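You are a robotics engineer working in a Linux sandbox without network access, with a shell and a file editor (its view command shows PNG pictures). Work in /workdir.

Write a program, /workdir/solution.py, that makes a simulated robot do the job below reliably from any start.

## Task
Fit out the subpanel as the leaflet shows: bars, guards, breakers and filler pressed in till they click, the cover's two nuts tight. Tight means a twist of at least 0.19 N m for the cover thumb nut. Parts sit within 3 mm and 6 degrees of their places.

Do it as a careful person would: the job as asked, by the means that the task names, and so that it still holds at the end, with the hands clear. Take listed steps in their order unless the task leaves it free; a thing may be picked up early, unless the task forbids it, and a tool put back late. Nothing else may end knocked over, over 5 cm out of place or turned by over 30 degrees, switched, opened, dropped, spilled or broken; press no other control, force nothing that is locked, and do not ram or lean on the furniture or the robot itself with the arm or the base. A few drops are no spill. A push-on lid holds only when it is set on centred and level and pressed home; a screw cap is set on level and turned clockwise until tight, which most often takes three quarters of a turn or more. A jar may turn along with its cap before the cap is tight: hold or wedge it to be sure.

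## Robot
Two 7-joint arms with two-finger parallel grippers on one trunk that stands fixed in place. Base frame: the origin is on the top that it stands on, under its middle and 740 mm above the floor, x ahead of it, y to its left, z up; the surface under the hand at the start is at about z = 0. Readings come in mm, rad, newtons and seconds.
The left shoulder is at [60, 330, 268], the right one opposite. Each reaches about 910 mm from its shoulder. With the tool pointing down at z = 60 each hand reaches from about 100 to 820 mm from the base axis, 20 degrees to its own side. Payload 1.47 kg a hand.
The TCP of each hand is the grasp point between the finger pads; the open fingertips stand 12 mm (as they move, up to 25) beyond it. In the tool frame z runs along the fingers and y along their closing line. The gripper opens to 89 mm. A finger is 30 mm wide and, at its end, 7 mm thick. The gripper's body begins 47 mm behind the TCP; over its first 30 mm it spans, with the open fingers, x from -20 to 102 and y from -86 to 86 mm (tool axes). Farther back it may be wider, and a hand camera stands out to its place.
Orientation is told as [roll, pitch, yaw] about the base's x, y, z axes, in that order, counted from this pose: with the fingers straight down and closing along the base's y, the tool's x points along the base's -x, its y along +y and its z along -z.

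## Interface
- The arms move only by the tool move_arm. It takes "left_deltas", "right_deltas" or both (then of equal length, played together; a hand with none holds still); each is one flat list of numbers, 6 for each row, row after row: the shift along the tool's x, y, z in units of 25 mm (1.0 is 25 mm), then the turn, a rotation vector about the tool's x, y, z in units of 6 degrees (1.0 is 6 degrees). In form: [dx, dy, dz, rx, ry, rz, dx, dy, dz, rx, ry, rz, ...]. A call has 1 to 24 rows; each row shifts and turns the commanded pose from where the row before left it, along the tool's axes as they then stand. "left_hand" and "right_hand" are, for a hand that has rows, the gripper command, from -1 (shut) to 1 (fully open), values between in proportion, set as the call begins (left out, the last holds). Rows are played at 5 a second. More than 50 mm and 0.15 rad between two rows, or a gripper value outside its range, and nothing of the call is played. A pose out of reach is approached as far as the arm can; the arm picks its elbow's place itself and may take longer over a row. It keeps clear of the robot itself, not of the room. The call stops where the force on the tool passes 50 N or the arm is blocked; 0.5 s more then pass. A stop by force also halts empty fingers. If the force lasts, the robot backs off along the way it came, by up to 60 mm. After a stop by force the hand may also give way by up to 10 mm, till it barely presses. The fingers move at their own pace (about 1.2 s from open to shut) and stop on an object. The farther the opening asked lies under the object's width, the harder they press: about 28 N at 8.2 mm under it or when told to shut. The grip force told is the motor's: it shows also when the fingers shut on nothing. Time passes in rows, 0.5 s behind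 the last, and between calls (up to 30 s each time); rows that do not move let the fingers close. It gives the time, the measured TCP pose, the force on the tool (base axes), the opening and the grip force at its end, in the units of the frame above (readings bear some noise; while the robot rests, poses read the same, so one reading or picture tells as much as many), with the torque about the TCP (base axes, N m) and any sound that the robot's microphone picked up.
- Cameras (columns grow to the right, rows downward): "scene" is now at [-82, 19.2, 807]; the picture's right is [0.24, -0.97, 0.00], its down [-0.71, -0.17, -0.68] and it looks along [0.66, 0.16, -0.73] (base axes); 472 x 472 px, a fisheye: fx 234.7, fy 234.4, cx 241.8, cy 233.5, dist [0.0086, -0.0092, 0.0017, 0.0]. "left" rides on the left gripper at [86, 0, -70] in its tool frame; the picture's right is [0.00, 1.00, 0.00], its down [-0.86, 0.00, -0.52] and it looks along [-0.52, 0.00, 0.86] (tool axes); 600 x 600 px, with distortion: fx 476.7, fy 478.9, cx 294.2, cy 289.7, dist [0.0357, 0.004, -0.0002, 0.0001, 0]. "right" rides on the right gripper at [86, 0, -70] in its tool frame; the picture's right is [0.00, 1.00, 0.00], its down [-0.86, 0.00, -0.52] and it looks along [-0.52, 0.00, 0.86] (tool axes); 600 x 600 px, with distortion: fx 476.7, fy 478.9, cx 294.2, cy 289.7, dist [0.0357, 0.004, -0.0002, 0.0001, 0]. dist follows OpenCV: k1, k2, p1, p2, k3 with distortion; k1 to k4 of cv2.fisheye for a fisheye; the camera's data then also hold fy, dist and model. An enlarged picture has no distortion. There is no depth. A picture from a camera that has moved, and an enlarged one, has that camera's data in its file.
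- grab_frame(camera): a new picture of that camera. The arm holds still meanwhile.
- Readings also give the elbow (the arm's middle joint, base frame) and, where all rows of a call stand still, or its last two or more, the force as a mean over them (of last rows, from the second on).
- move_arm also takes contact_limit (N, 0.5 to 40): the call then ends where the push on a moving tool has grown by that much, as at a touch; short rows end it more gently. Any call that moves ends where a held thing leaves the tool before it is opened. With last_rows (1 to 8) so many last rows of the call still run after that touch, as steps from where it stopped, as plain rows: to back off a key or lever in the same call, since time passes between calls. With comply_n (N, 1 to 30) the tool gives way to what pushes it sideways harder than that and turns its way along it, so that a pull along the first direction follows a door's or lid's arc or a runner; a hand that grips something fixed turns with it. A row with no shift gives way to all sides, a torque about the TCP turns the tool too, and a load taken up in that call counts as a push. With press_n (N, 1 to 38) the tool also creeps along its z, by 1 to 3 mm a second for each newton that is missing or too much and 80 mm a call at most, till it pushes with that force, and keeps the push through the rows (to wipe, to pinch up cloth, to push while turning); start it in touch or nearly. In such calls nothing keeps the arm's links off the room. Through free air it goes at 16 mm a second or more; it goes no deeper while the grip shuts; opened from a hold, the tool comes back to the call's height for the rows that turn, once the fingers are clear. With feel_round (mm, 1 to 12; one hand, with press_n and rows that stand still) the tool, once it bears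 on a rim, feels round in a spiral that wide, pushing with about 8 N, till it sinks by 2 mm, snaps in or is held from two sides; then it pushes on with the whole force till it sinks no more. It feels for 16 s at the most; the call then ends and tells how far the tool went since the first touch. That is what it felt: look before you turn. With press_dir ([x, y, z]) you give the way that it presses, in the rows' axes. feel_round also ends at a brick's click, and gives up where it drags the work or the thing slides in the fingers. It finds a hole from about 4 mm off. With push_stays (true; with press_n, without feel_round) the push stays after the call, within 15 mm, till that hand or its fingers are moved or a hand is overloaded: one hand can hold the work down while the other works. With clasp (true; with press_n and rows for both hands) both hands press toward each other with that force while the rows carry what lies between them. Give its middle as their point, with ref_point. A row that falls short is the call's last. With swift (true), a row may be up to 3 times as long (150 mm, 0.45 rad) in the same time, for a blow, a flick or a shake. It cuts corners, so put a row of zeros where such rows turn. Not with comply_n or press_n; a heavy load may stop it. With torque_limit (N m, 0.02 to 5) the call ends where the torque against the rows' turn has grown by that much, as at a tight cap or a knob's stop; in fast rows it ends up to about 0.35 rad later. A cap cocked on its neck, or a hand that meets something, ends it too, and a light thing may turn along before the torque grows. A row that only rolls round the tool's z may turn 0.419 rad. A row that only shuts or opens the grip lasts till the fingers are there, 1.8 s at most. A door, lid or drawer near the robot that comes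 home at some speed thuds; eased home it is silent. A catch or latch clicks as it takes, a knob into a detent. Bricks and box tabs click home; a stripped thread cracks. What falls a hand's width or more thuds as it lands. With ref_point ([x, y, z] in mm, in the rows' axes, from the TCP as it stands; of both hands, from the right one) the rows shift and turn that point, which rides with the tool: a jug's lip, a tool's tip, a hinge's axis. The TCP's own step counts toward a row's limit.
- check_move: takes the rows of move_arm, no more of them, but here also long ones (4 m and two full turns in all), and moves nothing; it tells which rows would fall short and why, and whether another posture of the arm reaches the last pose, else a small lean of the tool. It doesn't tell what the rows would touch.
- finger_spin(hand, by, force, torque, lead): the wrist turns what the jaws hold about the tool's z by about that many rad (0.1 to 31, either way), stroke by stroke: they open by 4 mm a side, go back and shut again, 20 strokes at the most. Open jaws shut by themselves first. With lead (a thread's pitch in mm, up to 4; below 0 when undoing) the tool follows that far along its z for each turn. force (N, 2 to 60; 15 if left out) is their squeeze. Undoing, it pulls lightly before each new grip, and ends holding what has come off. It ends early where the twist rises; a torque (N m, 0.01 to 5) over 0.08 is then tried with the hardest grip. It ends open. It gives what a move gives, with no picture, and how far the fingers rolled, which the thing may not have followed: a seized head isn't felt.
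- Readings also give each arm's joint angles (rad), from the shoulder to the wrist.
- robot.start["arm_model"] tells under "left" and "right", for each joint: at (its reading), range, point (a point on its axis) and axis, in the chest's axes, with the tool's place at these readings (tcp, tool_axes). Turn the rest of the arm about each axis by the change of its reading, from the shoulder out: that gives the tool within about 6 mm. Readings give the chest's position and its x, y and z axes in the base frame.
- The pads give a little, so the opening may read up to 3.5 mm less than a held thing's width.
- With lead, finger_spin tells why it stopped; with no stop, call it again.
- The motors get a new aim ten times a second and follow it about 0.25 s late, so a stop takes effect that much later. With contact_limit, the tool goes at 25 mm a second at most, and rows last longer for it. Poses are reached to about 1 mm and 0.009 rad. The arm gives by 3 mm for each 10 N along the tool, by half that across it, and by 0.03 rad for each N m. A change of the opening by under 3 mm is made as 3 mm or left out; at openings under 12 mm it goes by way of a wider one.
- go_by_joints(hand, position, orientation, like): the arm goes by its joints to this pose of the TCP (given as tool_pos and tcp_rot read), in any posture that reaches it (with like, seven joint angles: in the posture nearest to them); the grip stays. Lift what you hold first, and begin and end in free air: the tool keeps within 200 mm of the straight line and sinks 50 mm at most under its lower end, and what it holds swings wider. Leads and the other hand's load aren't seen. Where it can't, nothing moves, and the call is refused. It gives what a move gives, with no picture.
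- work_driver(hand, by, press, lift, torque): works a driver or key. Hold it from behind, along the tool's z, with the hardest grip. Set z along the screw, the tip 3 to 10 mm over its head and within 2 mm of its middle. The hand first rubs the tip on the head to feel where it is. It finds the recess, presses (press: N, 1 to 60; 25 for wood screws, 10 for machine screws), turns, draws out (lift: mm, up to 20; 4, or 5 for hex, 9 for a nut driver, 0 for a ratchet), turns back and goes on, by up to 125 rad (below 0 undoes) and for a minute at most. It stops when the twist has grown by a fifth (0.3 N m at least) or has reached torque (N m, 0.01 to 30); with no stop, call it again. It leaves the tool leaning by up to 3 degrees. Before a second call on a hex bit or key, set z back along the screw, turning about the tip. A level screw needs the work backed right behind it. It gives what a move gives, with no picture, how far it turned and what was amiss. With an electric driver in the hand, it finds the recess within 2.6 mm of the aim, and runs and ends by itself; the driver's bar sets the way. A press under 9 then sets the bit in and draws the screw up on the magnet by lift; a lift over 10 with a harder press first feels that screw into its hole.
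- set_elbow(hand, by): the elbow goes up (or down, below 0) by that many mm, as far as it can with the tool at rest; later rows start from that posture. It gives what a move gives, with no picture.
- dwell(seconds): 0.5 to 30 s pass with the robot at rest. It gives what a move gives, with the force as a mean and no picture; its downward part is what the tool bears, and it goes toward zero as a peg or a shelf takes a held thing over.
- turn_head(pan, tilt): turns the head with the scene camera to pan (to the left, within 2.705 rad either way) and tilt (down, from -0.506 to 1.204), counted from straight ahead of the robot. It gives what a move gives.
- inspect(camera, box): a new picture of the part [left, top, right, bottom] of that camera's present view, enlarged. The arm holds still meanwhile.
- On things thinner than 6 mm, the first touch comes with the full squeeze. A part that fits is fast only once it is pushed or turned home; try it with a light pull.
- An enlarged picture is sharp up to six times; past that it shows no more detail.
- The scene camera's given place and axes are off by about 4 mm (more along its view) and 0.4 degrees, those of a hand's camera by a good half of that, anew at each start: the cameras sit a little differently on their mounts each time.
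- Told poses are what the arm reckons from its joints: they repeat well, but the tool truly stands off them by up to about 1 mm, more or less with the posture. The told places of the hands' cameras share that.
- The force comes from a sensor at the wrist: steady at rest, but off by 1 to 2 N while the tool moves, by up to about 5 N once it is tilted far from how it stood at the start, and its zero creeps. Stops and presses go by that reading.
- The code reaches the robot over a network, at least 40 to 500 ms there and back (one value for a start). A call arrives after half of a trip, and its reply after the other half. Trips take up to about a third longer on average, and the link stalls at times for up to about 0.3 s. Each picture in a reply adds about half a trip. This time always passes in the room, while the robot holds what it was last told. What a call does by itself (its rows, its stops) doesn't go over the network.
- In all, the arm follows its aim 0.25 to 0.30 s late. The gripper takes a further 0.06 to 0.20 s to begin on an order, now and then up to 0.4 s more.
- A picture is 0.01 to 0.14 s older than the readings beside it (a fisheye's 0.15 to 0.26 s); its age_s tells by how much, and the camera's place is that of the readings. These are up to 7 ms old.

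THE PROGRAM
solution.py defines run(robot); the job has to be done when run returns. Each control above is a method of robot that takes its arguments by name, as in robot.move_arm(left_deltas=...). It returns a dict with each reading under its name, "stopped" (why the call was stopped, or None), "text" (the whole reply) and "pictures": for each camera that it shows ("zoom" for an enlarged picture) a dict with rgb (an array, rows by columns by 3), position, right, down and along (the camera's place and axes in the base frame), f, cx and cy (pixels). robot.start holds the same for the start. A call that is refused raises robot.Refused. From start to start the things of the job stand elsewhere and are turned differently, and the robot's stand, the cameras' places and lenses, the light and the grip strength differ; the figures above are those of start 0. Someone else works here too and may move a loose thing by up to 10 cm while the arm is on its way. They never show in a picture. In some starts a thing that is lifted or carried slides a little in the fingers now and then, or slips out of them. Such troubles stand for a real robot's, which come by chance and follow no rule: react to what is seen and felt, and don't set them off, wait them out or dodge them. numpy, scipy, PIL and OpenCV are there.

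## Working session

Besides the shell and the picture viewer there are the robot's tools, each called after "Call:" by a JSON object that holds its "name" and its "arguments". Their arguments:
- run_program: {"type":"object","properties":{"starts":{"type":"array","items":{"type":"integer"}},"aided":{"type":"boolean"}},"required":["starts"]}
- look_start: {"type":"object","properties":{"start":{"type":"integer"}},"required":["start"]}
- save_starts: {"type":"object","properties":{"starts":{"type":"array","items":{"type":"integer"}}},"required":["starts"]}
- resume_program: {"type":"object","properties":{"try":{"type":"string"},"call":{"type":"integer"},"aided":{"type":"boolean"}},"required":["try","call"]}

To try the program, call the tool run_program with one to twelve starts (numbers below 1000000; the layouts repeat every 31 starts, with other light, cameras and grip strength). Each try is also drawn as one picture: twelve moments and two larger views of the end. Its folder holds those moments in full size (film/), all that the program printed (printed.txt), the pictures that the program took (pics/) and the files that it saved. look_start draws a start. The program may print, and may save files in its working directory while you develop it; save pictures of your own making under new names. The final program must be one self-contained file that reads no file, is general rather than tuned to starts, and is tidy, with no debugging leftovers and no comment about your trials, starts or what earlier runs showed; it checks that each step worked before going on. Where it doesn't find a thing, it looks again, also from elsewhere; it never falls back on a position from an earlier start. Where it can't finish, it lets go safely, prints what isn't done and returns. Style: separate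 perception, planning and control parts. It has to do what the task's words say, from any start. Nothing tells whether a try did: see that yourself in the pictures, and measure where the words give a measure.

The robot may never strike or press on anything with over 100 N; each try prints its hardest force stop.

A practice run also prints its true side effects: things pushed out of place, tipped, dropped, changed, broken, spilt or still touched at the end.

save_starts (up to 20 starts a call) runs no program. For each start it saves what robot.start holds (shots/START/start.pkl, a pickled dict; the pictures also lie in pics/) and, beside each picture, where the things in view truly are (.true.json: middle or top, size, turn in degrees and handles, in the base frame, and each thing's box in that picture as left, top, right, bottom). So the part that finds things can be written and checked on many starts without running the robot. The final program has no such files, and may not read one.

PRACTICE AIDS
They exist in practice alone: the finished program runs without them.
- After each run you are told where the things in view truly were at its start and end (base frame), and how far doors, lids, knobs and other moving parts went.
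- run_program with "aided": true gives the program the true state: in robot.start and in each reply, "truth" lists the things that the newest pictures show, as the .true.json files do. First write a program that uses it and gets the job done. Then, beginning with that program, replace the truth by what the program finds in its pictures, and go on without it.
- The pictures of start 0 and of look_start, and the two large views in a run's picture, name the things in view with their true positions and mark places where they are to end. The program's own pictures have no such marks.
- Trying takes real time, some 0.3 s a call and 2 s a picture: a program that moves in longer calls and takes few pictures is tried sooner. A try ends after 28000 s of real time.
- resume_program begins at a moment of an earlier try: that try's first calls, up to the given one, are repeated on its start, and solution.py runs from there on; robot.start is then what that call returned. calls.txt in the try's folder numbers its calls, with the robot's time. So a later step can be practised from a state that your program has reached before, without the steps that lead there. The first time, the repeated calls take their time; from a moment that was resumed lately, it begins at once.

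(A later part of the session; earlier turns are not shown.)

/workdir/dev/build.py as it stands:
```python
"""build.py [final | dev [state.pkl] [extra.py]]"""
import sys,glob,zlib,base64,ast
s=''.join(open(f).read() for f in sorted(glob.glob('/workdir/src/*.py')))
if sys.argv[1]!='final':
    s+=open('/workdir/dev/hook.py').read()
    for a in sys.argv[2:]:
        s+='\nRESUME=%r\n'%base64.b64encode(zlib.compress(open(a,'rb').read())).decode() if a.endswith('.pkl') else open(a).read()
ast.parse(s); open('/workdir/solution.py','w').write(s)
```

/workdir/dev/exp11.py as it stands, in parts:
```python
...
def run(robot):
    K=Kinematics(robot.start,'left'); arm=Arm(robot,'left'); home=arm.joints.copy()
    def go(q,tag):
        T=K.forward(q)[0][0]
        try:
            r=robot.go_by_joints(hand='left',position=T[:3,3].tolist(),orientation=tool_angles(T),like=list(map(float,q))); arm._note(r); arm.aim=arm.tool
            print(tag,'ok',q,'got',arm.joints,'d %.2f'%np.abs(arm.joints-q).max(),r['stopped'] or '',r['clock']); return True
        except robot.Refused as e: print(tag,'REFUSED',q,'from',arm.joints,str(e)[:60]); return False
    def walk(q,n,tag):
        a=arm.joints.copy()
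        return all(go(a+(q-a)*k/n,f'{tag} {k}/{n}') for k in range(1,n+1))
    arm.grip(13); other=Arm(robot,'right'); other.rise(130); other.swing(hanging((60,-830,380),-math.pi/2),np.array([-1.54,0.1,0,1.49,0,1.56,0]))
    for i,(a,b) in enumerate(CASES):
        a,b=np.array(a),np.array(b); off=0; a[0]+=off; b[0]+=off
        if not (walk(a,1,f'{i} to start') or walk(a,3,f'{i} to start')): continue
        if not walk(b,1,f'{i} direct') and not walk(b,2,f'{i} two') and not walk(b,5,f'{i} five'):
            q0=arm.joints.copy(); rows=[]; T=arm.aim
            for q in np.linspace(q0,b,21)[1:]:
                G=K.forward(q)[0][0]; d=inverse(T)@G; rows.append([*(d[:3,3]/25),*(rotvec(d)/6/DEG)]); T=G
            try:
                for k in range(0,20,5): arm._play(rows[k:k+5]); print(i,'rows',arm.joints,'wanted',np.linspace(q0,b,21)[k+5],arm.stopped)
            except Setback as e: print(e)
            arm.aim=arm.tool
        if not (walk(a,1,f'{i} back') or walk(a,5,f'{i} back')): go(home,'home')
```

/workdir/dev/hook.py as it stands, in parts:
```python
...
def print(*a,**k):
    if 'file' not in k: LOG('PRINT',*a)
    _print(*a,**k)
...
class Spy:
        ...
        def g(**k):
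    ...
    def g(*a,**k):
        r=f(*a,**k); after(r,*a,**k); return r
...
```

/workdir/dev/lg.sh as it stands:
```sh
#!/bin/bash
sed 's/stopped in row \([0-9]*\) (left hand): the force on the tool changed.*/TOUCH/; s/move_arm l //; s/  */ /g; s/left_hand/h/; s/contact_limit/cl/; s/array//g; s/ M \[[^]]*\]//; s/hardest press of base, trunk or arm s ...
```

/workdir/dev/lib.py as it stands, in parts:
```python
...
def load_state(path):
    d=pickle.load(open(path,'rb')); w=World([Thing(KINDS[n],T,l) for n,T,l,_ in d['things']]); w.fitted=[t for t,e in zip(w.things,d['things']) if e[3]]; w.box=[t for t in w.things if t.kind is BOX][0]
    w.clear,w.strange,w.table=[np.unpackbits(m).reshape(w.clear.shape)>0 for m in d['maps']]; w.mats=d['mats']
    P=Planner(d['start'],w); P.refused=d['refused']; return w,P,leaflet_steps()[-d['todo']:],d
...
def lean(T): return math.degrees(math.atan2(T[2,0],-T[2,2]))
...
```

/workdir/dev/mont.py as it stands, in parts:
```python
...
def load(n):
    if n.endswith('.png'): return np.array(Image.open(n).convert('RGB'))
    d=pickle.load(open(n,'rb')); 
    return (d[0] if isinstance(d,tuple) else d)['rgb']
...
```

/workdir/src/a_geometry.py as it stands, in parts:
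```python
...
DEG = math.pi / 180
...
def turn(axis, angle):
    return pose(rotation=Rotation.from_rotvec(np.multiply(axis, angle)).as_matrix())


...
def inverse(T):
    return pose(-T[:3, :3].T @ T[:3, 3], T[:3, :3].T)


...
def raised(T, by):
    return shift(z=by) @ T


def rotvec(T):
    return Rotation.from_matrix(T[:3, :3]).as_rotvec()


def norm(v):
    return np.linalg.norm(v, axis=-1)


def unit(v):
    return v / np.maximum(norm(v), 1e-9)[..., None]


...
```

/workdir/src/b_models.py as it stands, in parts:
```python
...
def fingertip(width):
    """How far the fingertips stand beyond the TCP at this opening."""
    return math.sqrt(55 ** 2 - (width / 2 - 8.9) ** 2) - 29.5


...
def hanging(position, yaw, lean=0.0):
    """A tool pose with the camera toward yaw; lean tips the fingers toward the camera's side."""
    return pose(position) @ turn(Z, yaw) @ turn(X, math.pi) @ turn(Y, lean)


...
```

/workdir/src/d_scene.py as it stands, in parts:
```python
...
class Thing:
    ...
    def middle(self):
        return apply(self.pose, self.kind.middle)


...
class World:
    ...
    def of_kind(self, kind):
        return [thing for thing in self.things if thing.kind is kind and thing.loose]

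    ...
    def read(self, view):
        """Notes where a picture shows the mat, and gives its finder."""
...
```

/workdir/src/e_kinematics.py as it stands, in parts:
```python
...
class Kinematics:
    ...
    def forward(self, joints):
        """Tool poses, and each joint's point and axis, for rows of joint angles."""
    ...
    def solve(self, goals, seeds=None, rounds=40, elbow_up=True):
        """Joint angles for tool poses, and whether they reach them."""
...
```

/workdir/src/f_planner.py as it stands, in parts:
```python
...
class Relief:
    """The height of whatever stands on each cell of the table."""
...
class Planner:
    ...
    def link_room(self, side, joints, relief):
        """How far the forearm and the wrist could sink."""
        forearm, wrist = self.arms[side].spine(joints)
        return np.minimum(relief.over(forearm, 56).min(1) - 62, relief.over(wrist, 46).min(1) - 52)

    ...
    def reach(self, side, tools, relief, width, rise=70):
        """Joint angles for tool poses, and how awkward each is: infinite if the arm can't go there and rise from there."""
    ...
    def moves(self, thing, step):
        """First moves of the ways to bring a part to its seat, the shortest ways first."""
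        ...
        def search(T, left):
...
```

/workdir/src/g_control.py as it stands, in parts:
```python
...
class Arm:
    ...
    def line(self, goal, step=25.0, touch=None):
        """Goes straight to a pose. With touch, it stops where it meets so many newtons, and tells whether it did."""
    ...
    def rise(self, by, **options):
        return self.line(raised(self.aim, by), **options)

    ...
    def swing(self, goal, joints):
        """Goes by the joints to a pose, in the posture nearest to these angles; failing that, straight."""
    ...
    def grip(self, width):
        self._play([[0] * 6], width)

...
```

Call:
{"name": "run_program", "arguments": {"starts": [35]}}

```text
start 35: the program ran to its end; ended at 61 s after 21 calls; force stops 0; side effects: none; picture: runs/031_start35/film.png
truly, at the start (base frame, mm): subpanel cover middle [281.0, 89.0, 11.0], turned 79.0 degrees; neutral bar middle [46.0, 450.0, 7.0], turned 62.0 degrees; ground bar middle [248.0, 604.0, 7.0], turned 0.0 degrees; lug guard middle [168.0, 551.0, 10.0], turned 154.0 degrees; main breaker middle [378.0, 652.0, 25.0], turned -156.0 degrees; blue-handled breaker middle [192.0, 849.0, 12.0], turned 19.0 degrees; red-handled breaker middle [294.0, 803.0, 37.0], turned 150.0 degrees; red-handled breaker middle [36.0, 684.0, 12.0], turned -126.0 degrees; blue-handled breaker middle [520.0, 715.0, 12.0], turned 157.0 degrees; ground fault breaker middle [400.0, 843.0, 12.0], turned -45.0 degrees; filler plate middle [421.0, 745.0, 9.0], turned -120.0 degrees; cover thumb nut middle [20.0, 812.0, 7.0], turned -103.0 degrees; cover thumb nut middle [317.0, 720.0, 7.0], turned 90.0 degrees; blue pex pipe middle [330.0, -110.0, 53.0], turned -90.0 degrees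; red pex pipe middle [330.0, -160.0, 53.0], turned -90.0 degrees; pipe stopper middle [270.0, -110.0, 26.0], turned -90.0 degrees
truly, at the end (base frame, mm): subpanel cover middle [281.0, 89.0, 11.0], turned 79.0 degrees; neutral bar middle [46.0, 450.0, 7.0], turned 62.0 degrees; ground bar middle [248.0, 604.0, 7.0], turned 0.0 degrees; lug guard middle [168.0, 551.0, 10.0], turned 154.0 degrees; main breaker middle [378.0, 652.0, 25.0], turned -156.0 degrees; blue-handled breaker middle [192.0, 849.0, 12.0], turned 19.0 degrees; red-handled breaker middle [294.0, 803.0, 37.0], turned 150.0 degrees; red-handled breaker middle [36.0, 684.0, 12.0], turned -126.0 degrees; blue-handled breaker middle [520.0, 715.0, 12.0], turned 157.0 degrees; ground fault breaker middle [400.0, 843.0, 12.0], turned -45.0 degrees; filler plate middle [421.0, 745.0, 9.0], turned -120.0 degrees; cover thumb nut middle [20.0, 812.0, 7.0], turned -103.0 degrees; cover thumb nut middle [317.0, 720.0, 7.0], turned 90.0 degrees; subpanel leaflet middle [584.0, 430.0, 133.0], turned -90.0 degrees
0 to start 1/1 ok [ 0.26 -0.26 -0.44  2.26  2.13 -0.46  1.98] got [ 0.24 -0.26 -0.42  2.26  2.14 -0.46  1.97] d 0.02  10.7
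0 direct 1/1 ok [-0.29  0.33 -0.25  1.56  1.09  0.46  2.13] got [-0.29  0.33 -0.24  1.56  1.1   0.45  2.13] d 0.01  12.6
0 back 1/1 ok [ 0.26 -0.26 -0.44  2.26  2.13 -0.46  1.98] got [ 0.23 -0.26 -0.41  2.27  2.12 -0.45  2.  ] d 0.03  14.6
1 to start 1/1 ok [ 0.7  -0.21 -0.21  2.21  0.74  0.42 -1.41] got [ 0.73 -0.21 -0.24  2.21  0.74  0.41 -1.41] d 0.03  19.1
1 direct 1/1 ok [ 0.82 -0.55 -0.56  2.56  1.95 -0.54 -2.18] got [ 0.84 -0.56 -0.58  2.56  1.94 -0.55 -2.18] d 0.02  21.4
1 back 1/1 ok [ 0.7  -0.21 -0.21  2.21  0.74  0.42 -1.41] got [ 0.66 -0.21 -0.17  2.21  0.75  0.43 -1.42] d 0.04  23.7
2 to start 1/1 ok [ 0.51 -0.1  -0.13  2.3   0.49  0.52 -0.98] got [ 0.52 -0.1  -0.14  2.3   0.49  0.52 -0.98] d 0.01  24.9
2 direct 1/1 ok [ 0.67 -0.42 -0.43  2.52  1.62 -0.29 -1.85] got [ 0.64 -0.42 -0.4   2.53  1.59 -0.28 -1.81] d 0.04  27.1
2 back 1/1 ok [ 0.51 -0.1  -0.13  2.3   0.49  0.52 -0.98] got [ 0.5  -0.1  -0.12  2.3   0.5   0.52 -0.99] d 0.01  29.2
3 to start 1/1 ok [ 0.62 -0.44 -0.4   2.5   1.98 -0.44 -0.94] got [ 0.63 -0.44 -0.41  2.51  1.96 -0.44 -0.93] d 0.02  31.8
3 direct 1/1 ok [ 0.64 -0.15 -0.12  2.17  0.69  0.5  -0.42] got [ 0.6  -0.15 -0.08  2.17  0.69  0.5  -0.42] d 0.04  34.0
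3 back 1/1 ok [ 0.62 -0.44 -0.4   2.5   1.98 -0.44 -0.94] got [ 0.63 -0.44 -0.4   2.5   1.97 -0.44 -0.93] d 0.01  37.0
4 to start 1/1 ok [-1.12  0.21 -0.02  2.28  1.08  1.12 -2.4 ] got [-1.1   0.21 -0.04  2.28  1.09  1.12 -2.4 ] d 0.02  39.7
4 direct 1/1 ok [-0.85 -0.03 -0.06  2.52  1.21  0.52  1.22] got [-0.84 -0.03 -0.07  2.52  1.22  0.52  1.21] d 0.01  45.3
4 back 1/1 ok [-1.12  0.21 -0.02  2.28  1.08  1.12 -2.4 ] got [-1.1   0.21 -0.04  2.28  1.08  1.12 -2.4 ] d 0.02  50.2
5 to start 1/1 ok [-1.13  0.33 -0.01  2.09  0.89  1.3  -2.45] got [-1.1   0.33 -0.04  2.09  0.9   1.3  -2.46] d 0.03  51.2
5 direct 1/1 ok [-0.81 -0.03 -0.1   2.52  1.22  0.52  1.21] got [-0.78 -0.03 -0.13  2.52  1.22  0.52  1.2 ] d 0.03  56.1
5 back 1/1 ok [-1.13  0.33 -0.01  2.09  0.89  1.3  -2.45] got [-1.13  0.33 -0.01  2.09  0.89  1.3  -2.44] d 0.01  60.9
```

```bash
cd /workdir; export OMP_NUM_THREADS=1 OPENBLAS_NUM_THREADS=1; cat > /tmp/t3.py <<'E'
import sys,re; sys.path.insert(0,'/workdir/dev')
exec(open('/workdir/dev/lib.py').read())
w,P,_,d=load_state('/workdir/states/L3.pkl')
R=pickle.load(open('/tmp/ref.pkl','rb'))
out=[]
for i,(s,n,side,cur,like) in enumerate(R):
    L=[l for l in open(f'/workdir/runs/029_start{s}/log.txt') if re.match(r'\[\d+ ',l) and int(l[1:].split()[0])<int(n) and ' w ' in l and 'MOVE' not in l]
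    wd=float(re.search(r' w (\S+)',L[-1]).group(1))
    K=P.arms[side]; T=K.forward(np.linspace(cur,like,41))[0]; g=T[:,2,:3]
    ang=lambda a,b:np.arccos(np.clip(a@b,-1,1))/DEG
    a0,a1=ang(g,g[0]),ang(g,g[-1]); n_=unit(np.cross(g[0],g[-1]))
    tilt=ang(g,np.array([0,0,-1.]))
    out.append(f"{s}/{n} w{wd:.0f} end{a0[-1]:.0f} mx{a0.max():.0f} det{(a0+a1).max()-a0[-1]:.0f} off{np.abs(90-ang(g,n_)).max():.0f} t{tilt[0]:.0f},{tilt.max():.0f},{tilt[-1]:.0f}")
print('\n'.join(' | '.join(o.ljust(48) for o in out[k:k+3]) for k in range(0,len(out),3)))
E
python3 /tmp/t3.py
```

```text
31/253 w22 end32 mx32 det11 off14 t39,48,34      | 31/276 w22 end28 mx28 det10 off13 t38,48,35      | 31/322 w22 end22 mx22 det16 off15 t37,47,27     
31/346 w22 end28 mx28 det5 off8 t47,48,23        | 31/349 w22 end23 mx43 det84 off18 t23,66,8       | 31/552 w72 end90 mx90 det34 off47 t22,68,68     
33/184 w16 end48 mx48 det2 off6 t21,60,60        | 33/218 w16 end35 mx36 det11 off14 t60,60,25      | 33/221 w16 end35 mx35 det44 off33 t25,60,60     
35/110 w13 end32 mx32 det11 off15 t60,69,50      | 35/113 w13 end49 mx49 det52 off20 t49,74,0       | 35/137 w13 end32 mx32 det11 off15 t60,70,51     
35/140 w13 end51 mx51 det30 off9 t51,65,0        | 35/181 w72 end7 mx19 det26 off14 t46,64,50       | 35/184 w72 end43 mx61 det118 off34 t50,108,8    
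35/208 w72 end13 mx19 det22 off16 t46,64,49      | 35/211 w72 end42 mx45 det88 off16 t50,94,8       | 35/235 w72 end34 mx34 det16 off18 t46,64,49     
35/261 w72 end42 mx45 det89 off18 t50,94,8       | 35/286 w72 end26 mx26 det5 off1 t56,58,30        | 35/289 w72 end30 mx62 det121 off24 t30,90,0     
35/316 w13 end17 mx21 det19 off15 t45,63,49      | 35/319 w13 end49 mx49 det23 off6 t50,61,0        | 35/360 w16 end39 mx39 det0 off3 t22,60,60       
35/528 w72 end90 mx90 det29 off44 t37,53,53      | 35/548 w72 end90 mx90 det29 off44 t38,53,53      | 35/568 w72 end90 mx90 det29 off44 t38,52,52     
35/588 w72 end90 mx90 det29 off43 t37,52,52      | 35/927 w12 end35 mx35 det9 off13 t48,70,65       | 35/930 w12 end65 mx65 det16 off14 t65,71,0      
36/386 w72 end90 mx90 det29 off44 t38,53,53      | 36/762 w24 end26 mx26 det12 off14 t33,50,41      | 36/765 w24 end41 mx41 det26 off13 t41,52,0      
37/95 w13 end90 mx91 det39 off52 t53,55,37       | 37/119 w13 end37 mx37 det11 off15 t47,53,32      | 37/122 w13 end32 mx32 det40 off16 t33,50,1      
37/149 w13 end36 mx36 det10 off15 t47,52,32      | 37/152 w13 end32 mx32 det52 off22 t32,56,1       | 37/176 w13 end36 mx36 det10 off14 t35,54,49     
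37/179 w13 end19 mx19 det4 off5 t48,50,33        | 37/182 w13 end33 mx33 det47 off19 t33,54,0       | 37/407 w42 end90 mx90 det52 off54 t7,83,83      
37/475 w72 end90 mx90 det27 off42 t23,68,68      | 37/546 w42 end61 mx61 det32 off35 t0,61,61       | 37/550 w42 end104 mx104 det29 off49 t61,90,90   
37/809 w12 end7 mx22 det31 off13 t49,71,54       | 37/812 w12 end54 mx54 det35 off8 t54,71,0        | 38/90 w13 end90 mx90 det32 off46 t30,60,60      
38/529 w72 end90 mx90 det34 off47 t23,68,68      | 38/549 w72 end90 mx90 det33 off46 t22,68,68      | 38/590 w72 end90 mx90 det35 off48 t22,67,67     
38/629 w72 end90 mx90 det29 off43 t30,60,60      | 38/649 w72 end90 mx90 det30 off45 t30,60,60      | 38/669 w72 end90 mx90 det29 off44 t30,61,61     
38/689 w72 end90 mx90 det29 off44 t30,60,60      | 38/709 w72 end65 mx65 det4 off12 t30,40,40       | 38/967 w89 end20 mx20 det13 off10 t11,32,32     
38/1041 w89 end34 mx34 det4 off8 t3,31,31        | 38/1245 w89 end32 mx32 det18 off17 t1,31,31      | 38/1316 w89 end20 mx20 det28 off13 t11,31,31    
38/1438 w89 end85 mx85 det15 off30 t60,60,31     | 38/1587 w89 end35 mx35 det4 off8 t13,31,31       | 38/1783 w89 end31 mx31 det17 off16 t0,31,31     
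38/1818 w89 end34 mx34 det8 off12 t8,31,31       | 38/2070 w89 end20 mx20 det13 off9 t11,31,31      | 38/2626 w89 end20 mx20 det12 off9 t11,32,32     
39/461 w72 end90 mx90 det35 off48 t22,68,68      | 39/580 w72 end34 mx34 det14 off17 t49,64,49      | 39/583 w72 end41 mx44 det88 off7 t49,93,8       
39/586 w72 end12 mx94 det186 off47 t8,102,8      | 40/485 w42 end90 mx90 det81 off64 t0,90,90       | 40/770 w22 end22 mx22 det4 off2 t46,48,25       
40/773 w22 end25 mx51 det100 off21 t25,74,0      | 41/69 w16 end64 mx64 det1 off6 t0,63,63          | 41/107 w16 end115 mx115 det6 off24 t67,87,83    
41/305 w72 end89 mx89 det31 off45 t22,67,67      | 41/354 w72 end89 mx89 det34 off46 t22,67,67      | 41/425 w42 end57 mx57 det30 off33 t0,57,57      
41/429 w42 end100 mx100 det32 off49 t57,90,90    | 41/509 w42 end63 mx63 det37 off39 t0,63,63       | 41/513 w42 end97 mx97 det50 off63 t62,90,90     
42/433 w89 end79 mx79 det1 off6 t47,100,100      | 42/509 w89 end78 mx78 det1 off6 t47,100,100      | 42/696 w72 end90 mx90 det30 off45 t53,53,37     
42/744 w72 end90 mx90 det32 off46 t23,67,67      | 42/897 w38 end47 mx47 det0 off2 t46,46,0         | 42/918 w22 end20 mx20 det5 off5 t44,46,25       
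42/921 w22 end25 mx47 det92 off23 t25,71,0       | 42/949 w22 end40 mx40 det7 off13 t54,56,31       | 42/952 w22 end30 mx41 det81 off8 t30,71,0       
42/1002 w22 end29 mx29 det7 off11 t26,46,44      | 42/1005 w22 end14 mx14 det2 off3 t44,45,34       | 42/1008 w22 end33 mx33 det41 off19 t33,51,0     
42/1031 w22 end28 mx28 det7 off10 t26,46,44      | 42/1034 w22 end13 mx13 det3 off3 t44,45,34       | 42/1037 w22 end34 mx34 det37 off17 t34,50,0     
44/167 w13 end42 mx42 det6 off11 t53,58,47       | 44/170 w13 end22 mx51 det101 off10 t47,98,25     | 44/173 w13 end54 mx80 det140 off54 t25,105,38   
44/202 w13 end55 mx87 det158 off49 t25,112,37    | 44/231 w13 end56 mx97 det183 off45 t25,122,37   
```

```bash
cd /workdir; export OMP_NUM_THREADS=1 OPENBLAS_NUM_THREADS=1; python3 - <<'E'
t=open('/workdir/dev/exp11.py').read()
t=t.replace("arm.grip(13); other","other").replace("    for i,(a,b)","""    T=hanging((421,745,9.5+fingertip(12)),(-120-90)*DEG if 0 else -30*DEG); q=K.solve(raised(T,150))[0][0]; arm.swing(raised(T,150),q); arm.grip(50); arm.line(raised(T,30)); arm.line(T,5,8); arm.grip(0); print('width',arm.width); arm.rise(200)
    for i,(a,b)""").replace("a,b=np.array(a),np.array(b)","b,a=np.array(a),np.array(b)").replace("if not (walk(a,1,f'{i} back') or walk(a,5,f'{i} back')): go(home,'home')","print('width',arm.width)")
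open('/workdir/dev/exp11.py','w').write(t)
E
python3 dev/build.py dev dev/exp11.py
```

```text
(no output)
```

Call:
{"name": "run_program", "arguments": {"starts": [35]}}

```text
start 35: the program ran to its end; ended at 77 s after 61 calls; force stops 0; side effects: sp filler is still touched; picture: runs/032_start35/film.png
truly, at the start (base frame, mm): subpanel cover middle [281.0, 89.0, 11.0], turned 79.0 degrees; neutral bar middle [46.0, 450.0, 7.0], turned 62.0 degrees; ground bar middle [248.0, 604.0, 7.0], turned 0.0 degrees; lug guard middle [168.0, 551.0, 10.0], turned 154.0 degrees; main breaker middle [378.0, 652.0, 25.0], turned -156.0 degrees; blue-handled breaker middle [192.0, 849.0, 12.0], turned 19.0 degrees; red-handled breaker middle [294.0, 803.0, 37.0], turned 150.0 degrees; red-handled breaker middle [36.0, 684.0, 12.0], turned -126.0 degrees; blue-handled breaker middle [520.0, 715.0, 12.0], turned 157.0 degrees; ground fault breaker middle [400.0, 843.0, 12.0], turned -45.0 degrees; filler plate middle [421.0, 745.0, 9.0], turned -120.0 degrees; cover thumb nut middle [20.0, 812.0, 7.0], turned -103.0 degrees; cover thumb nut middle [317.0, 720.0, 7.0], turned 90.0 degrees; blue pex pipe middle [330.0, -110.0, 53.0], turned -90.0 degrees; red pex pipe middle [330.0, -160.0, 53.0], turned -90.0 degrees; pipe stopper middle [270.0, -110.0, 26.0], turned -90.0 degrees
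truly, at the end (base frame, mm): subpanel cover middle [281.0, 89.0, 11.0], turned 79.0 degrees; neutral bar middle [46.0, 450.0, 7.0], turned 62.0 degrees; ground bar middle [248.0, 604.0, 7.0], turned 0.0 degrees; lug guard middle [168.0, 551.0, 10.0], turned 154.0 degrees; main breaker middle [378.0, 652.0, 25.0], turned -156.0 degrees; blue-handled breaker middle [192.0, 849.0, 12.0], turned 19.0 degrees; red-handled breaker middle [294.0, 803.0, 37.0], turned 150.0 degrees; red-handled breaker middle [36.0, 684.0, 12.0], turned -126.0 degrees; blue-handled breaker middle [520.0, 715.0, 12.0], turned 157.0 degrees; ground fault breaker middle [400.0, 843.0, 12.0], turned -45.0 degrees; filler plate middle [402.0, 624.0, 112.0], turned -136.0 degrees; cover thumb nut middle [20.0, 812.0, 7.0], turned -103.0 degrees; cover thumb nut middle [317.0, 720.0, 7.0], turned 90.0 degrees; subpanel leaflet middle [584.0, 430.0, 133.0], turned -90.0 degrees
12.0
3 to start 1/1 ok [ 0.64 -0.15 -0.12  2.17  0.69  0.5  -0.42] got [ 0.64 -0.15 -0.12  2.17  0.7   0.5  -0.43] d 0.01  58.6
3 direct 1/1 REFUSED [ 0.62 -0.44 -0.4   2.5   1.98 -0.44 -0.94] from [ 0.64 -0.15 -0.12  2.17  0.7   0.5  -0.43] it found no way there; nothing moved
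3 two 1/2 ok [ 0.63 -0.3  -0.26  2.34  1.34  0.03 -0.68] got [ 0.63 -0.29 -0.26  2.33  1.35  0.03 -0.69] d 0.01  61.0
3 two 2/2 REFUSED [ 0.62 -0.44 -0.4   2.5   1.98 -0.44 -0.94] from [ 0.63 -0.29 -0.26  2.33  1.35  0.03 -0.69] it found no way there; nothing moved
3 five 1/5 ok [ 0.63 -0.32 -0.29  2.37  1.47 -0.06 -0.74] got [ 0.63 -0.33 -0.28  2.37  1.45 -0.07 -0.72] d 0.02  62.0
3 five 2/5 ok [ 0.63 -0.35 -0.32  2.4   1.6  -0.16 -0.79] got [ 0.61 -0.36 -0.3   2.42  1.54 -0.16 -0.72] d 0.07  62.9
3 five 3/5 ok [ 0.62 -0.38 -0.34  2.43  1.73 -0.25 -0.84] got [ 0.63 -0.39 -0.35  2.45  1.68 -0.25 -0.79] d 0.05  63.8
3 five 4/5 ok [ 0.62 -0.41 -0.37  2.47  1.85 -0.35 -0.89] got [ 0.62 -0.41 -0.37  2.47  1.85 -0.35 -0.88] d 0.01  64.8
3 five 5/5 ok [ 0.62 -0.44 -0.4   2.5   1.98 -0.44 -0.94] got [ 0.66 -0.45 -0.43  2.5   1.97 -0.46 -0.93] d 0.04  65.7
width 12.0
4 to start 1/1 REFUSED [-0.85 -0.03 -0.06  2.52  1.21  0.52  1.22] from [ 0.66 -0.45 -0.43  2.5   1.97 -0.46 -0.93] it found no way there; nothing moved
4 to start 1/3 ok [ 0.16 -0.31 -0.31  2.51  1.72 -0.13 -0.21] got [ 0.17 -0.31 -0.32  2.5   1.71 -0.13 -0.21] d 0.02  67.3
4 to start 2/3 REFUSED [-0.35 -0.17 -0.18  2.51  1.46  0.19  0.5 ] from [ 0.17 -0.31 -0.32  2.5   1.71 -0.13 -0.21] it found no way there; nothing moved
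5 to start 1/1 REFUSED [-0.81 -0.03 -0.1   2.52  1.22  0.52  1.21] from [ 0.17 -0.31 -0.32  2.5   1.71 -0.13 -0.21] it found no way there; nothing moved
5 to start 1/3 ok [-0.15 -0.22 -0.25  2.51  1.55  0.08  0.26] got [-0.16 -0.22 -0.24  2.51  1.54  0.08  0.27] d 0.01  68.7
5 to start 2/3 ok [-0.48 -0.12 -0.17  2.52  1.38  0.3   0.74] got [-0.46 -0.12 -0.19  2.52  1.38  0.3   0.74] d 0.02  70.0
5 to start 3/3 ok [-0.81 -0.03 -0.1   2.52  1.22  0.52  1.21] got [-0.59 -0.03 -0.32  2.52  1.21  0.52  1.22] d 0.22  71.5
5 direct 1/1 REFUSED [-1.13  0.33 -0.01  2.09  0.89  1.3  -2.45] from [-0.59 -0.03 -0.32  2.52  1.21  0.52  1.22] it found no way there; nothing moved
5 two 1/2 ok [-0.86  0.15 -0.17  2.3   1.05  0.91 -0.62] got [-0.83  0.15 -0.19  2.31  1.05  0.91 -0.61] d 0.03  74.4
5 two 2/2 ok [-1.13  0.33 -0.01  2.09  0.89  1.3  -2.45] got [-1.13  0.33 -0.    2.09  0.89  1.3  -2.45] d 0.01  77.2
width 12.0
```

```bash
cd /workdir; export OMP_NUM_THREADS=1 OPENBLAS_NUM_THREADS=1; cat > /tmp/t4.py <<'E'
import sys,re; sys.path.insert(0,'/workdir/dev')
exec(open('/workdir/dev/lib.py').read())
w,P,_,d=load_state('/workdir/states/L4.pkl'); K=P.arms['left']; cur=None
for l in open('/workdir/runs/032_start35/printed.txt'):
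    a=[np.array(x.split(),float) for x in re.findall(r'\[([^\]]*)\]',l)]
    if len(a)<2: continue
    ok=' ok ' in l
    if not ok: cur=a[1]
    if cur is not None:
        T=K.forward(np.linspace(cur,a[0],41))[0]; g=T[:,2,:3]; ang=lambda a,b:np.arccos(np.clip((a*b).sum(-1),-1,1))/DEG
        rv=rotvec(inverse(T[0])@T[-1]); S=np.array([T[0]@turn(rv,s) for s in np.linspace(0,1,41)])
        dev=[norm(rotvec(inverse(s)@t))/DEG for s,t in zip(S,T)]; a0,a1=ang(g,g[0]),ang(g,g[-1]); tilt=ang(g,-Z)
        print('ok ' if ok else 'REF',(a[0]-cur).round(1),'J6 %.2f>%.2f rot %.0f dev %.0f gdev %.0f end %.0f mx %.0f/%.0f tilt %.0f,%.0f,%.0f pdev %.0f dip %.0f'%(cur[5],a[0][5],norm(rv)/DEG,max(dev),ang(g,S[:,2,:3]).max(),a0[-1],a0.max(),a1.max(),tilt[0],tilt.max(),tilt[-1],norm(T[:,:3,3]-np.linspace(T[0,:3,3],T[-1,:3,3],41)).max(),T[(0,-1),2,3].min()-T[:,2,3].min()))
    if ok: cur=a[1]
E
python3 /tmp/t4.py
```

```text
REF [ 0.6  0.1 -0.3 -0.1  1.1 -0.7  3.5] J6 1.19>0.46 rot 141 dev 176 gdev 69 end 60 mx 60/80 tilt 0,60,60 pdev 43 dip 0
ok  [ 0.2  0.  -0.1 -0.   0.4 -0.2  1.2] J6 1.19>0.95 rot 73 dev 4 gdev 4 end 22 mx 22/22 tilt 0,22,22 pdev 5 dip 0
ok  [ 0.2  0.  -0.1 -0.   0.4 -0.2  1.2] J6 0.94>0.70 rot 77 dev 3 gdev 3 end 42 mx 42/42 tilt 23,44,44 pdev 5 dip 0
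ok  [ 0.2  0.  -0.1 -0.   0.4 -0.2  1.2] J6 0.70>0.46 rot 81 dev 3 gdev 2 end 60 mx 60/60 tilt 43,60,60 pdev 5 dip 0
REF [ 0.6 -0.6 -0.2  0.7  1.  -0.9 -0.1] J6 0.46>-0.46 rot 58 dev 12 gdev 12 end 32 mx 32/32 tilt 60,69,50 pdev 75 dip 0
ok  [ 0.3 -0.3 -0.1  0.3  0.5 -0.5 -0.1] J6 0.46>-0.00 rot 30 dev 3 gdev 3 end 19 mx 19/19 tilt 60,69,68 pdev 21 dip 0
REF [ 0.4 -0.3 -0.3  0.3  0.5 -0.4 -0.1] J6 -0.01>-0.46 rot 33 dev 3 gdev 3 end 25 mx 25/25 tilt 69,69,50 pdev 19 dip 0
ok  [ 0.1 -0.1 -0.1  0.1  0.1 -0.1 -0. ] J6 -0.01>-0.10 rot 6 dev 0 gdev 0 end 4 mx 4/4 tilt 69,69,68 pdev 1 dip 0
ok  [ 0.2 -0.1 -0.1  0.1  0.1 -0.1 -0. ] J6 -0.10>-0.19 rot 6 dev 0 gdev 0 end 4 mx 4/4 tilt 67,67,65 pdev 1 dip 0
ok  [ 0.2 -0.1 -0.2  0.1  0.1 -0.1  0. ] J6 -0.17>-0.28 rot 8 dev 0 gdev 0 end 6 mx 6/6 tilt 65,65,61 pdev 1 dip 0
ok  [ 0.1 -0.1 -0.1  0.   0.1 -0.1 -0. ] J6 -0.26>-0.37 rot 8 dev 0 gdev 0 end 5 mx 5/5 tilt 61,61,56 pdev 1 dip 0
ok  [ 0.2 -0.1 -0.1  0.1  0.1 -0.1 -0. ] J6 -0.35>-0.46 rot 8 dev 0 gdev 0 end 7 mx 7/7 tilt 57,57,50 pdev 1 dip 0
REF [ 0.6 -0.3 -0.1  0.3 -0.2 -0.1 -4.2] J6 -0.46>-0.54 rot 100 dev 180 gdev 90 end 79 mx 97/95 tilt 50,50,46 pdev 8 dip 0
ok  [ 0.2 -0.1 -0.   0.1 -0.1 -0.  -1.4] J6 -0.46>-0.48 rot 87 dev 1 gdev 1 end 59 mx 59/59 tilt 50,50,49 pdev 1 dip 0
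ok  [ 0.2 -0.1 -0.1  0.1 -0.1 -0.  -1.4] J6 -0.47>-0.51 rot 88 dev 1 gdev 1 end 58 mx 58/58 tilt 49,49,47 pdev 1 dip 0
ok  [ 0.2 -0.1 -0.   0.1 -0.1 -0.  -1.4] J6 -0.52>-0.54 rot 88 dev 1 gdev 1 end 56 mx 56/56 tilt 47,47,46 pdev 1 dip 0
REF [-0.1  0.3  0.4 -0.3 -1.2  1.   0.8] J6 -0.55>0.42 rot 63 dev 16 gdev 16 end 8 mx 19/15 tilt 46,65,50 pdev 99 dip 0
REF [-0.1  0.2  0.2 -0.2 -0.6  0.5  0.4] J6 -0.55>-0.06 rot 36 dev 4 gdev 4 end 19 mx 19/19 tilt 46,64,64 pdev 28 dip 0
ok  [-0.   0.1  0.1 -0.1 -0.2  0.2  0.1] J6 -0.55>-0.35 rot 16 dev 1 gdev 1 end 12 mx 12/12 tilt 46,57,57 pdev 5 dip 0
ok  [-0.   0.1  0.1 -0.1 -0.3  0.2  0.2] J6 -0.35>-0.16 rot 15 dev 1 gdev 1 end 7 mx 7/7 tilt 57,63,63 pdev 5 dip 0
ok  [-0.1  0.1  0.1 -0.1 -0.2  0.2  0.1] J6 -0.17>0.03 rot 13 dev 1 gdev 1 end 2 mx 2/2 tilt 63,64,64 pdev 4 dip 0
ok  [-0.   0.1  0.1 -0.1 -0.3  0.2  0.2] J6 0.04>0.23 rot 14 dev 1 gdev 1 end 5 mx 5/5 tilt 64,64,59 pdev 4 dip 0
ok  [ 0.   0.1  0.  -0.1 -0.3  0.2  0.2] J6 0.23>0.42 rot 14 dev 1 gdev 0 end 9 mx 9/9 tilt 59,59,50 pdev 4 dip 0
REF [ 0.  -0.2 -0.3  0.3  0.9 -0.7 -0.4] J6 0.44>-0.29 rot 57 dev 7 gdev 7 end 10 mx 13/10 tilt 50,61,56 pdev 56 dip 0
ok  [ 0.  -0.1 -0.1  0.1  0.3 -0.2 -0.1] J6 0.44>0.19 rot 20 dev 1 gdev 1 end 9 mx 9/9 tilt 50,59,59 pdev 6 dip 0
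ok  [ 0.  -0.1 -0.1  0.1  0.3 -0.2 -0.1] J6 0.19>-0.05 rot 20 dev 1 gdev 1 end 4 mx 4/4 tilt 59,62,61 pdev 7 dip 0
ok  [-0.  -0.1 -0.   0.1  0.3 -0.2 -0.1] J6 -0.07>-0.29 rot 21 dev 1 gdev 1 end 6 mx 6/6 tilt 61,61,56 pdev 7 dip 0
REF [-0.1  0.3  0.3 -0.2 -1.1  0.8  0.8] J6 -0.28>0.52 rot 50 dev 12 gdev 11 end 26 mx 26/28 tilt 56,58,30 pdev 69 dip 0
REF [-0.1  0.2  0.1 -0.1 -0.6  0.4  0.4] J6 -0.28>0.12 rot 26 dev 3 gdev 3 end 3 mx 3/5 tilt 56,58,53 pdev 19 dip 0
ok  [-0.   0.1  0.1 -0.  -0.2  0.2  0.2] J6 -0.28>-0.12 rot 11 dev 1 gdev 1 end 2 mx 2/2 tilt 56,58,58 pdev 3 dip 0
ok  [-0.   0.1  0.  -0.  -0.2  0.2  0.2] J6 -0.12>0.04 rot 11 dev 1 gdev 1 end 2 mx 2/2 tilt 58,58,56 pdev 3 dip 0
ok  [-0.   0.1  0.1 -0.  -0.2  0.2  0.2] J6 0.03>0.20 rot 11 dev 1 gdev 1 end 6 mx 6/6 tilt 56,56,50 pdev 3 dip 0
ok  [-0.   0.1  0.  -0.  -0.2  0.2  0.2] J6 0.20>0.36 rot 13 dev 1 gdev 0 end 10 mx 10/10 tilt 51,51,41 pdev 3 dip 0
ok  [ 0.   0.1  0.  -0.  -0.2  0.2  0.2] J6 0.37>0.52 rot 12 dev 0 gdev 0 end 11 mx 11/11 tilt 41,41,30 pdev 3 dip 0
ok  [ 0.2 -0.  -0.  -0.1  0.2 -0.   0.6] J6 0.52>0.50 rot 36 dev 1 gdev 1 end 27 mx 27/27 tilt 31,45,45 pdev 4 dip 0
REF [-0.  -0.3 -0.3  0.3  1.3 -0.9 -0.5] J6 0.50>-0.44 rot 81 dev 13 gdev 13 end 17 mx 20/17 tilt 45,63,49 pdev 98 dip 0
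ok  [-0.  -0.2 -0.1  0.2  0.6 -0.5 -0.3] J6 0.50>0.03 rot 42 dev 3 gdev 3 end 20 mx 20/20 tilt 45,62,62 pdev 25 dip 0
REF [-0.  -0.2 -0.1  0.2  0.6 -0.5 -0.2] J6 0.03>-0.44 rot 43 dev 3 gdev 3 end 16 mx 16/16 tilt 62,63,49 pdev 28 dip 0
ok  [ 0.  -0.  -0.   0.   0.1 -0.1 -0.1] J6 0.03>-0.06 rot 8 dev 0 gdev 0 end 2 mx 2/2 tilt 62,62,62 pdev 1 dip 0
ok  [ 0.  -0.  -0.   0.   0.2 -0.1 -0.1] J6 -0.07>-0.16 rot 9 dev 0 gdev 0 end 3 mx 3/3 tilt 63,63,61 pdev 1 dip 0
ok  [ 0.  -0.  -0.   0.   0.2 -0.1 -0.1] J6 -0.16>-0.25 rot 8 dev 0 gdev 0 end 3 mx 3/3 tilt 61,61,58 pdev 2 dip 0
ok  [-0.  -0.  -0.   0.   0.2 -0.1 -0.1] J6 -0.25>-0.35 rot 9 dev 0 gdev 0 end 4 mx 4/4 tilt 58,58,54 pdev 2 dip 0
ok  [ 0.  -0.  -0.   0.   0.1 -0.1 -0.1] J6 -0.35>-0.44 rot 8 dev 0 gdev 0 end 5 mx 5/5 tilt 54,54,49 pdev 1 dip 0
REF [-1.5  0.4  0.4  0.  -0.8  1.   2.2] J6 -0.46>0.52 rot 122 dev 10 gdev 10 end 75 mx 75/75 tilt 49,52,37 pdev 79 dip 0
ok  [-0.5  0.1  0.1  0.  -0.2  0.3  0.7] J6 -0.46>-0.13 rot 37 dev 1 gdev 1 end 25 mx 25/25 tilt 49,52,52 pdev 9 dip 0
REF [-0.5  0.1  0.1  0.  -0.2  0.3  0.7] J6 -0.13>0.19 rot 39 dev 1 gdev 1 end 29 mx 29/29 tilt 52,52,46 pdev 9 dip 0
REF [-1.   0.3  0.2  0.  -0.5  0.6  1.4] J6 -0.13>0.52 rot 86 dev 4 gdev 4 end 63 mx 63/63 tilt 52,52,38 pdev 35 dip 0
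ok  [-0.3  0.1  0.1  0.  -0.2  0.2  0.5] J6 -0.13>0.08 rot 25 dev 0 gdev 0 end 19 mx 19/19 tilt 52,52,49 pdev 4 dip 0
ok  [-0.3  0.1  0.1  0.  -0.2  0.2  0.5] J6 0.08>0.30 rot 29 dev 1 gdev 0 end 23 mx 23/23 tilt 49,49,42 pdev 4 dip 0
ok  [-0.4  0.1  0.1  0.  -0.2  0.2  0.5] J6 0.30>0.52 rot 32 dev 0 gdev 0 end 24 mx 24/24 tilt 43,43,38 pdev 4 dip 0
REF [-0.5  0.4  0.3 -0.4 -0.3  0.8 -3.7] J6 0.52>1.30 rot 147 dev 179 gdev 74 end 90 mx 90/91 tilt 38,53,53 pdev 18 dip 3
ok  [-0.3  0.2  0.2 -0.2 -0.2  0.4 -1.8] J6 0.52>0.91 rot 110 dev 4 gdev 4 end 54 mx 54/54 tilt 38,42,42 pdev 5 dip 0
ok  [-0.3  0.2  0.2 -0.2 -0.2  0.4 -1.8] J6 0.91>1.30 rot 108 dev 5 gdev 4 end 65 mx 65/65 tilt 42,53,53 pdev 5 dip 0
```

```bash
cd /workdir; for s in 38 40 41 42; do echo "== $s"; dev/lg.sh 029_start$s | grep -v "pregrasp\|identify\|box fit" | awk '/MOVE/{mv=$0} /leant|blocked/ && !/PRINT/{if(mv!=last){print substr(mv,1,150); last=mv; print "      " substr($0,1,260)}}' | head -16; done
```

```text
== 38
[132 260s 923] MOVE neutral bar left from [331.4 459.02 6.5 ] r1 rest 2 lean -7>83 w 16/30 to [488. 435.55 50. ]
      [150 293s 1016] {'cl': 8} p [464.4 444.5 60.3] F [ 0.2 -0.3 -1.2] w 16.0 {'the left forearm leant on something, up to 4 N': ''} 
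[169 323s 1131] MOVE neutral bar left from [332.78 460.24 6.5 ] r1 rest 2 lean -7>83 w 16/30 to [488. 435.55 50. ]
      [186 354s 1216] {'cl': 3} p [464.3 438.6 61.1] F [-0.1 -0.3 -1.2] w 16.0 {'the left forearm leant on something, up to 47 N': '', 'press': '58 N'} stopped in row 6 : the arm was blocked (forearm on something outside); the comm
[204 379s 1312] MOVE neutral bar left from [331.16 460.44 6.5 ] r1 rest 2 lean -7>83 w 16/30 to [488. 435.55 50. ]
      [221 408s 1397] {'cl': 3} p [463.8 441.8 56.5] F [ 0.4 -0.3 -1. ] w 16.0 {'the left forearm leant on something, up to 26 N': '', 'press': '58 N'} stopped in row 5 : the arm was blocked (forearm on something outside); the comm
[239 434s 1494] MOVE neutral bar left from [331.59 461.26 6.5 ] r1 rest 2 lean -7>83 w 16/30 to [488. 435.55 50. ]
      [256 464s 1581] {'cl': 3} p [463.2 442.3 58.1] F [-0.1 -0.4 -1. ] w 16.0 {'the left forearm leant on something, up to 41 N': '', 'press': '58 N'} 
[270 483s 1651] MOVE neutral bar left from [330.2 460.93 6.5 ] r1 rest 2 lean -7>83 w 16/30 to [488. 435.55 50. ]
      [287 511s 1738] {'cl': 3} p [463.7 441.3 59.8] F [ 0. -0.4 -1. ] w 16.0 {'the left forearm leant on something, up to 55 N': '', 'press': '58 N'} stopped in row 6 : the arm was blocked (forearm on something outside); the comm
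[305 536s 1829] MOVE neutral bar left from [328.35 463.79 6.5 ] r1 rest 2 lean -7>83 w 16/30 to [488. 435.55 50. ]
      [322 567s 1913] {'cl': 3} p [463.4 441.2 60.2] F [-0.1 -0.4 -1.2] w 16.0 {'the left forearm leant on something, up to 58 N': '', 'press': '58 N'} stopped in row 6 : the arm was blocked (forearm on something outside); the comm
[340 593s 2020] MOVE neutral bar left from [326.87 464.31 6.5 ] r1 rest 2 lean -7>83 w 16/30 to [488. 435.55 50. ]
      [357 624s 2112] {'cl': 3} p [463.8 441.1 59. ] F [ 0.3 -0.4 -1.1] w 16.0 {'the left forearm leant on something, up to 51 N': '', 'press': '58 N'} stopped in row 7 : the arm was blocked (forearm on something outside); the comm
== 40
[155 362s 1213] MOVE neutral bar left from [292.32 670.49 6.5 ] r1 rest 2 lean -7>83 w 16/30 to [362.19 659.84 50. ]
      [168 389s 1297] {'cl': 8} p [337. 661.7 79.6] F [ 0.2 -2.9 -0.6] w 16.0 {'the left forearm leant on something, up to 12 N': ''} stopped in row 15 : the arm was blocked
[186 416s 1415] MOVE neutral bar left from [292.15 668.89 6.5 ] r1 rest 2 lean -7>83 w 16/30 to [362.19 659.84 50. ]
      [199 451s 1498] {'cl': 8} p [336.3 658.3 93.8] F [ 0.1 -3.2 -0.7] w 16.0 {'the left forearm leant on something, up to 56 N': '', 'press': '55 N'} stopped in row 16 : the arm was blocked (forearm on something outside); the com
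[217 480s 1621] MOVE neutral bar left from [291.71 668.1 6.5 ] r1 rest 2 lean -7>83 w 16/30 to [362.19 659.84 50. ]
      [230 514s 1710] {'cl': 8} p [336.8 658.3 93.8] F [ 0.1 -3.1 -0.6] w 16.0 {'the left forearm leant on something, up to 57 N': '', 'press': '56 N'} stopped in row 16 : the arm was blocked (forearm on something outside); the com
[248 543s 1818] MOVE neutral bar left from [290.63 667.21 6.5 ] r1 rest 2 lean -7>83 w 16/30 to [362.19 659.84 50. ]
      [261 574s 1894] {'cl': 8} p [337.1 657.9 92.8] F [ 0.3 -2.8 -0.6] w 16.0 {'the left forearm leant on something, up to 56 N': '', 'press': '56 N'} stopped in row 16 : the arm was blocked (forearm on something outside); the com
[279 601s 2016] MOVE neutral bar left from [290.72 666.94 6.5 ] r1 rest 2 lean -7>83 w 16/30 to [362.19 659.84 50. ]
      [292 632s 2096] {'cl': 8} p [338.9 660.6 81.5] F [ 0.1 -3.1 -0.6] w 16.0 {'the left forearm leant on something, up to 57 N': '', 'press': '56 N'} stopped in row 16 : the arm was blocked (forearm on something outside); the com
[310 658s 2205] MOVE neutral bar left from [290.82 665.62 6.5 ] r1 rest 2 lean -7>83 w 16/30 to [362.19 659.84 50. ]
      [323 687s 2280] {'cl': 8} p [339. 660.2 80.9] F [-0.1 -2.9 -0.5] w 16.0 {'the left forearm leant on something, up to 56 N': '', 'press': '56 N'} stopped in row 16 : the arm was blocked (forearm on something outside); the com
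[341 714s 2407] MOVE neutral bar left from [290.79 664.4 6.5 ] r1 rest 2 lean -7>83 w 16/30 to [362.19 659.84 50. ]
      [354 744s 2498] {'cl': 8} p [337.3 661.3 78. ] F [-0.1 -3. -0.3] w 16.0 {'the left forearm leant on something, up to 20 N': '', 'press': '56 N'} stopped in row 15 : the arm was blocked
== 41
[412 707s 2301] MOVE red breaker left from [ 95.61 484.14 12. ] r1 rest 0 lean -0>90 w 42/56 to [360. 700. 0.]
      [433 748s 2413] {'cl': 8} p [342.8 712.9 108.8] F [0.5 0.5 0.4] w 42.2 {'the left wrist leant on something, up to 32 N': ''} stopped in row 12 : the arm was blocked
[454 783s 2571] MOVE red breaker left from [ 95.81 484.16 12. ] r1 rest 0 lean -0>90 w 42/56 to [328. 716. 0.]
      [474 825s 2673] {'cl': 8} p [309.7 727. 106.1] F [0.3 0.3 0.3] w 42.2 {'the left wrist leant on something, up to 19 N': ''} stopped in row 12 : the arm was blocked
== 42
[134 247s 881] MOVE neutral bar left from [105.69 660.39 6.5 ] r1 rest 2 lean -15>75 w 16/30 to [300.23 740.68 50. ]
      [152 283s 970] {'cl': 3} p [275.9 735.7 49. ] F [-0.1 0.3 0.9] w 16.0 {'the left forearm leant on something, up to 29 N': ''} TOUCH
```

```bash
cd /workdir; export OMP_NUM_THREADS=1 OPENBLAS_NUM_THREADS=1; cat > /tmp/t5.py <<'E'
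import sys,re; sys.path.insert(0,'/workdir/dev')
exec(open('/workdir/dev/lib.py').read())
ims=[]
for s,n in ((38,132),(40,155),(42,134)):
    run=f'/workdir/runs/029_start{s}'; f=[f for f in sorted(glob.glob(run+'/s0*.pkl')) if int(f[-8:-4])<=n][-1]
    w,P,steps,d=load_state(f); th=w.of_kind(steps[0].kind)[0]; m=next(P.moves(th,steps[0])); rel=Relief(w,th); K=P.arms[m.side]
    q,c=P.reach(m.side,m.goal@m.grip.tool,rel,30); T,pts,ax=K.forward(q)
    print(s,f,m.goal[:3,3],'q',q[0],c,'lean',lean(T[0]),'room',P.link_room(m.side,q,rel)); print(pts[0].round().tolist(),T[0,:3,3]); print([(t.kind.name,t.middle.round().tolist()) for t in w.things if norm(t.middle[:2]-pts[0,3:6,:2]).min()<120])
print(K.points,K.axes,K.zero,K.tool)
E
python3 /tmp/t5.py; ls runs/029_start40/film | head -20
```

```text
38 /workdir/runs/029_start38/s0130.pkl [488.   435.55  50.  ] q [ 1.02 -1.83 -2.42  2.8  -0.7  -0.81 -1.7 ] [0.51] lean 82.50000050310186 room [18.94]
[[60.0, 330.0, 268.0], [60.0, 330.0, 268.0], [-87.0, 572.0, 191.0], [-52.0, 581.0, 153.0], [221.0, 368.0, 95.0], [221.0, 368.0, 95.0], [316.0, 444.0, 73.0]] [464.41 443.55  53.11]
[('nut', [236.0, 352.0, 7.0]), ('nut', [214.0, 401.0, 7.0])]
40 /workdir/runs/029_start40/s0148.pkl [362.19 659.84  50.  ] q [ 0.24 -1.75 -2.3   2.68 -0.74 -0.16 -1.56] [0.98] lean 82.50000050310186 room [4.23]
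[[60.0, 330.0, 268.0], [60.0, 330.0, 268.0], [-220.0, 398.0, 216.0], [-205.0, 434.0, 181.0], [120.0, 525.0, 84.0], [120.0, 525.0, 84.0], [194.0, 623.0, 73.0]] [337.33 661.46  53.11]
[('nut', [40.0, 509.0, 7.0]), ('filler', [123.0, 550.0, 9.0])]
42 /workdir/runs/029_start42/s0132.pkl [300.23 740.68  50.  ] q [ 0.38 -1.49 -2.27  2.64 -0.79 -0.48 -1.22] [0.] lean 74.9999999816632 room [1.62]
[[60.0, 330.0, 268.0], [60.0, 330.0, 268.0], [-212.0, 437.0, 292.0], [-199.0, 476.0, 259.0], [98.0, 551.0, 88.0], [98.0, 551.0, 88.0], [149.0, 663.0, 88.0]] [274.54 735.09  48.94]
[('blue breaker', [107.0, 506.0, 12.0]), ('neutral bar', [106.0, 660.0, 7.0])]
[[ 60.1 330.  268.1]
 [ 60.1 330.  268.1]
 [ 55.9 253.5 551. ]
 [ 57.1 304.2 564.7]
 [ 65.9 654.3 590.7]
 [ 65.9 654.3 590.7]
 [ 68.  730.3 493.7]] [[ 0.    0.   -1.  ]
 [-1.    0.05  0.  ]
 [ 0.01  0.26 -0.97]
 [-1.    0.03 -0.01]
 [-0.03 -0.99  0.15]
 [-1.    0.03 -0.  ]
 [-0.    0.    1.  ]] [-1.52 -0.26 -0.03  1.98 -0.01  1.42  1.6 ] [[ -1.   -0.    0.   68. ]
 [ -0.    1.   -0.  730.2]
 [ -0.   -0.   -1.  343.9]
 [  0.    0.    0.    1. ]]
00_0s.png
01_71s.png
02_121s.png
03_206s.png
04_327s.png
05_451s.png
06_691s.png
07_897s.png
08_1106s.png
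09_1364s.png
10_1600s.png
11_1930s.png
```

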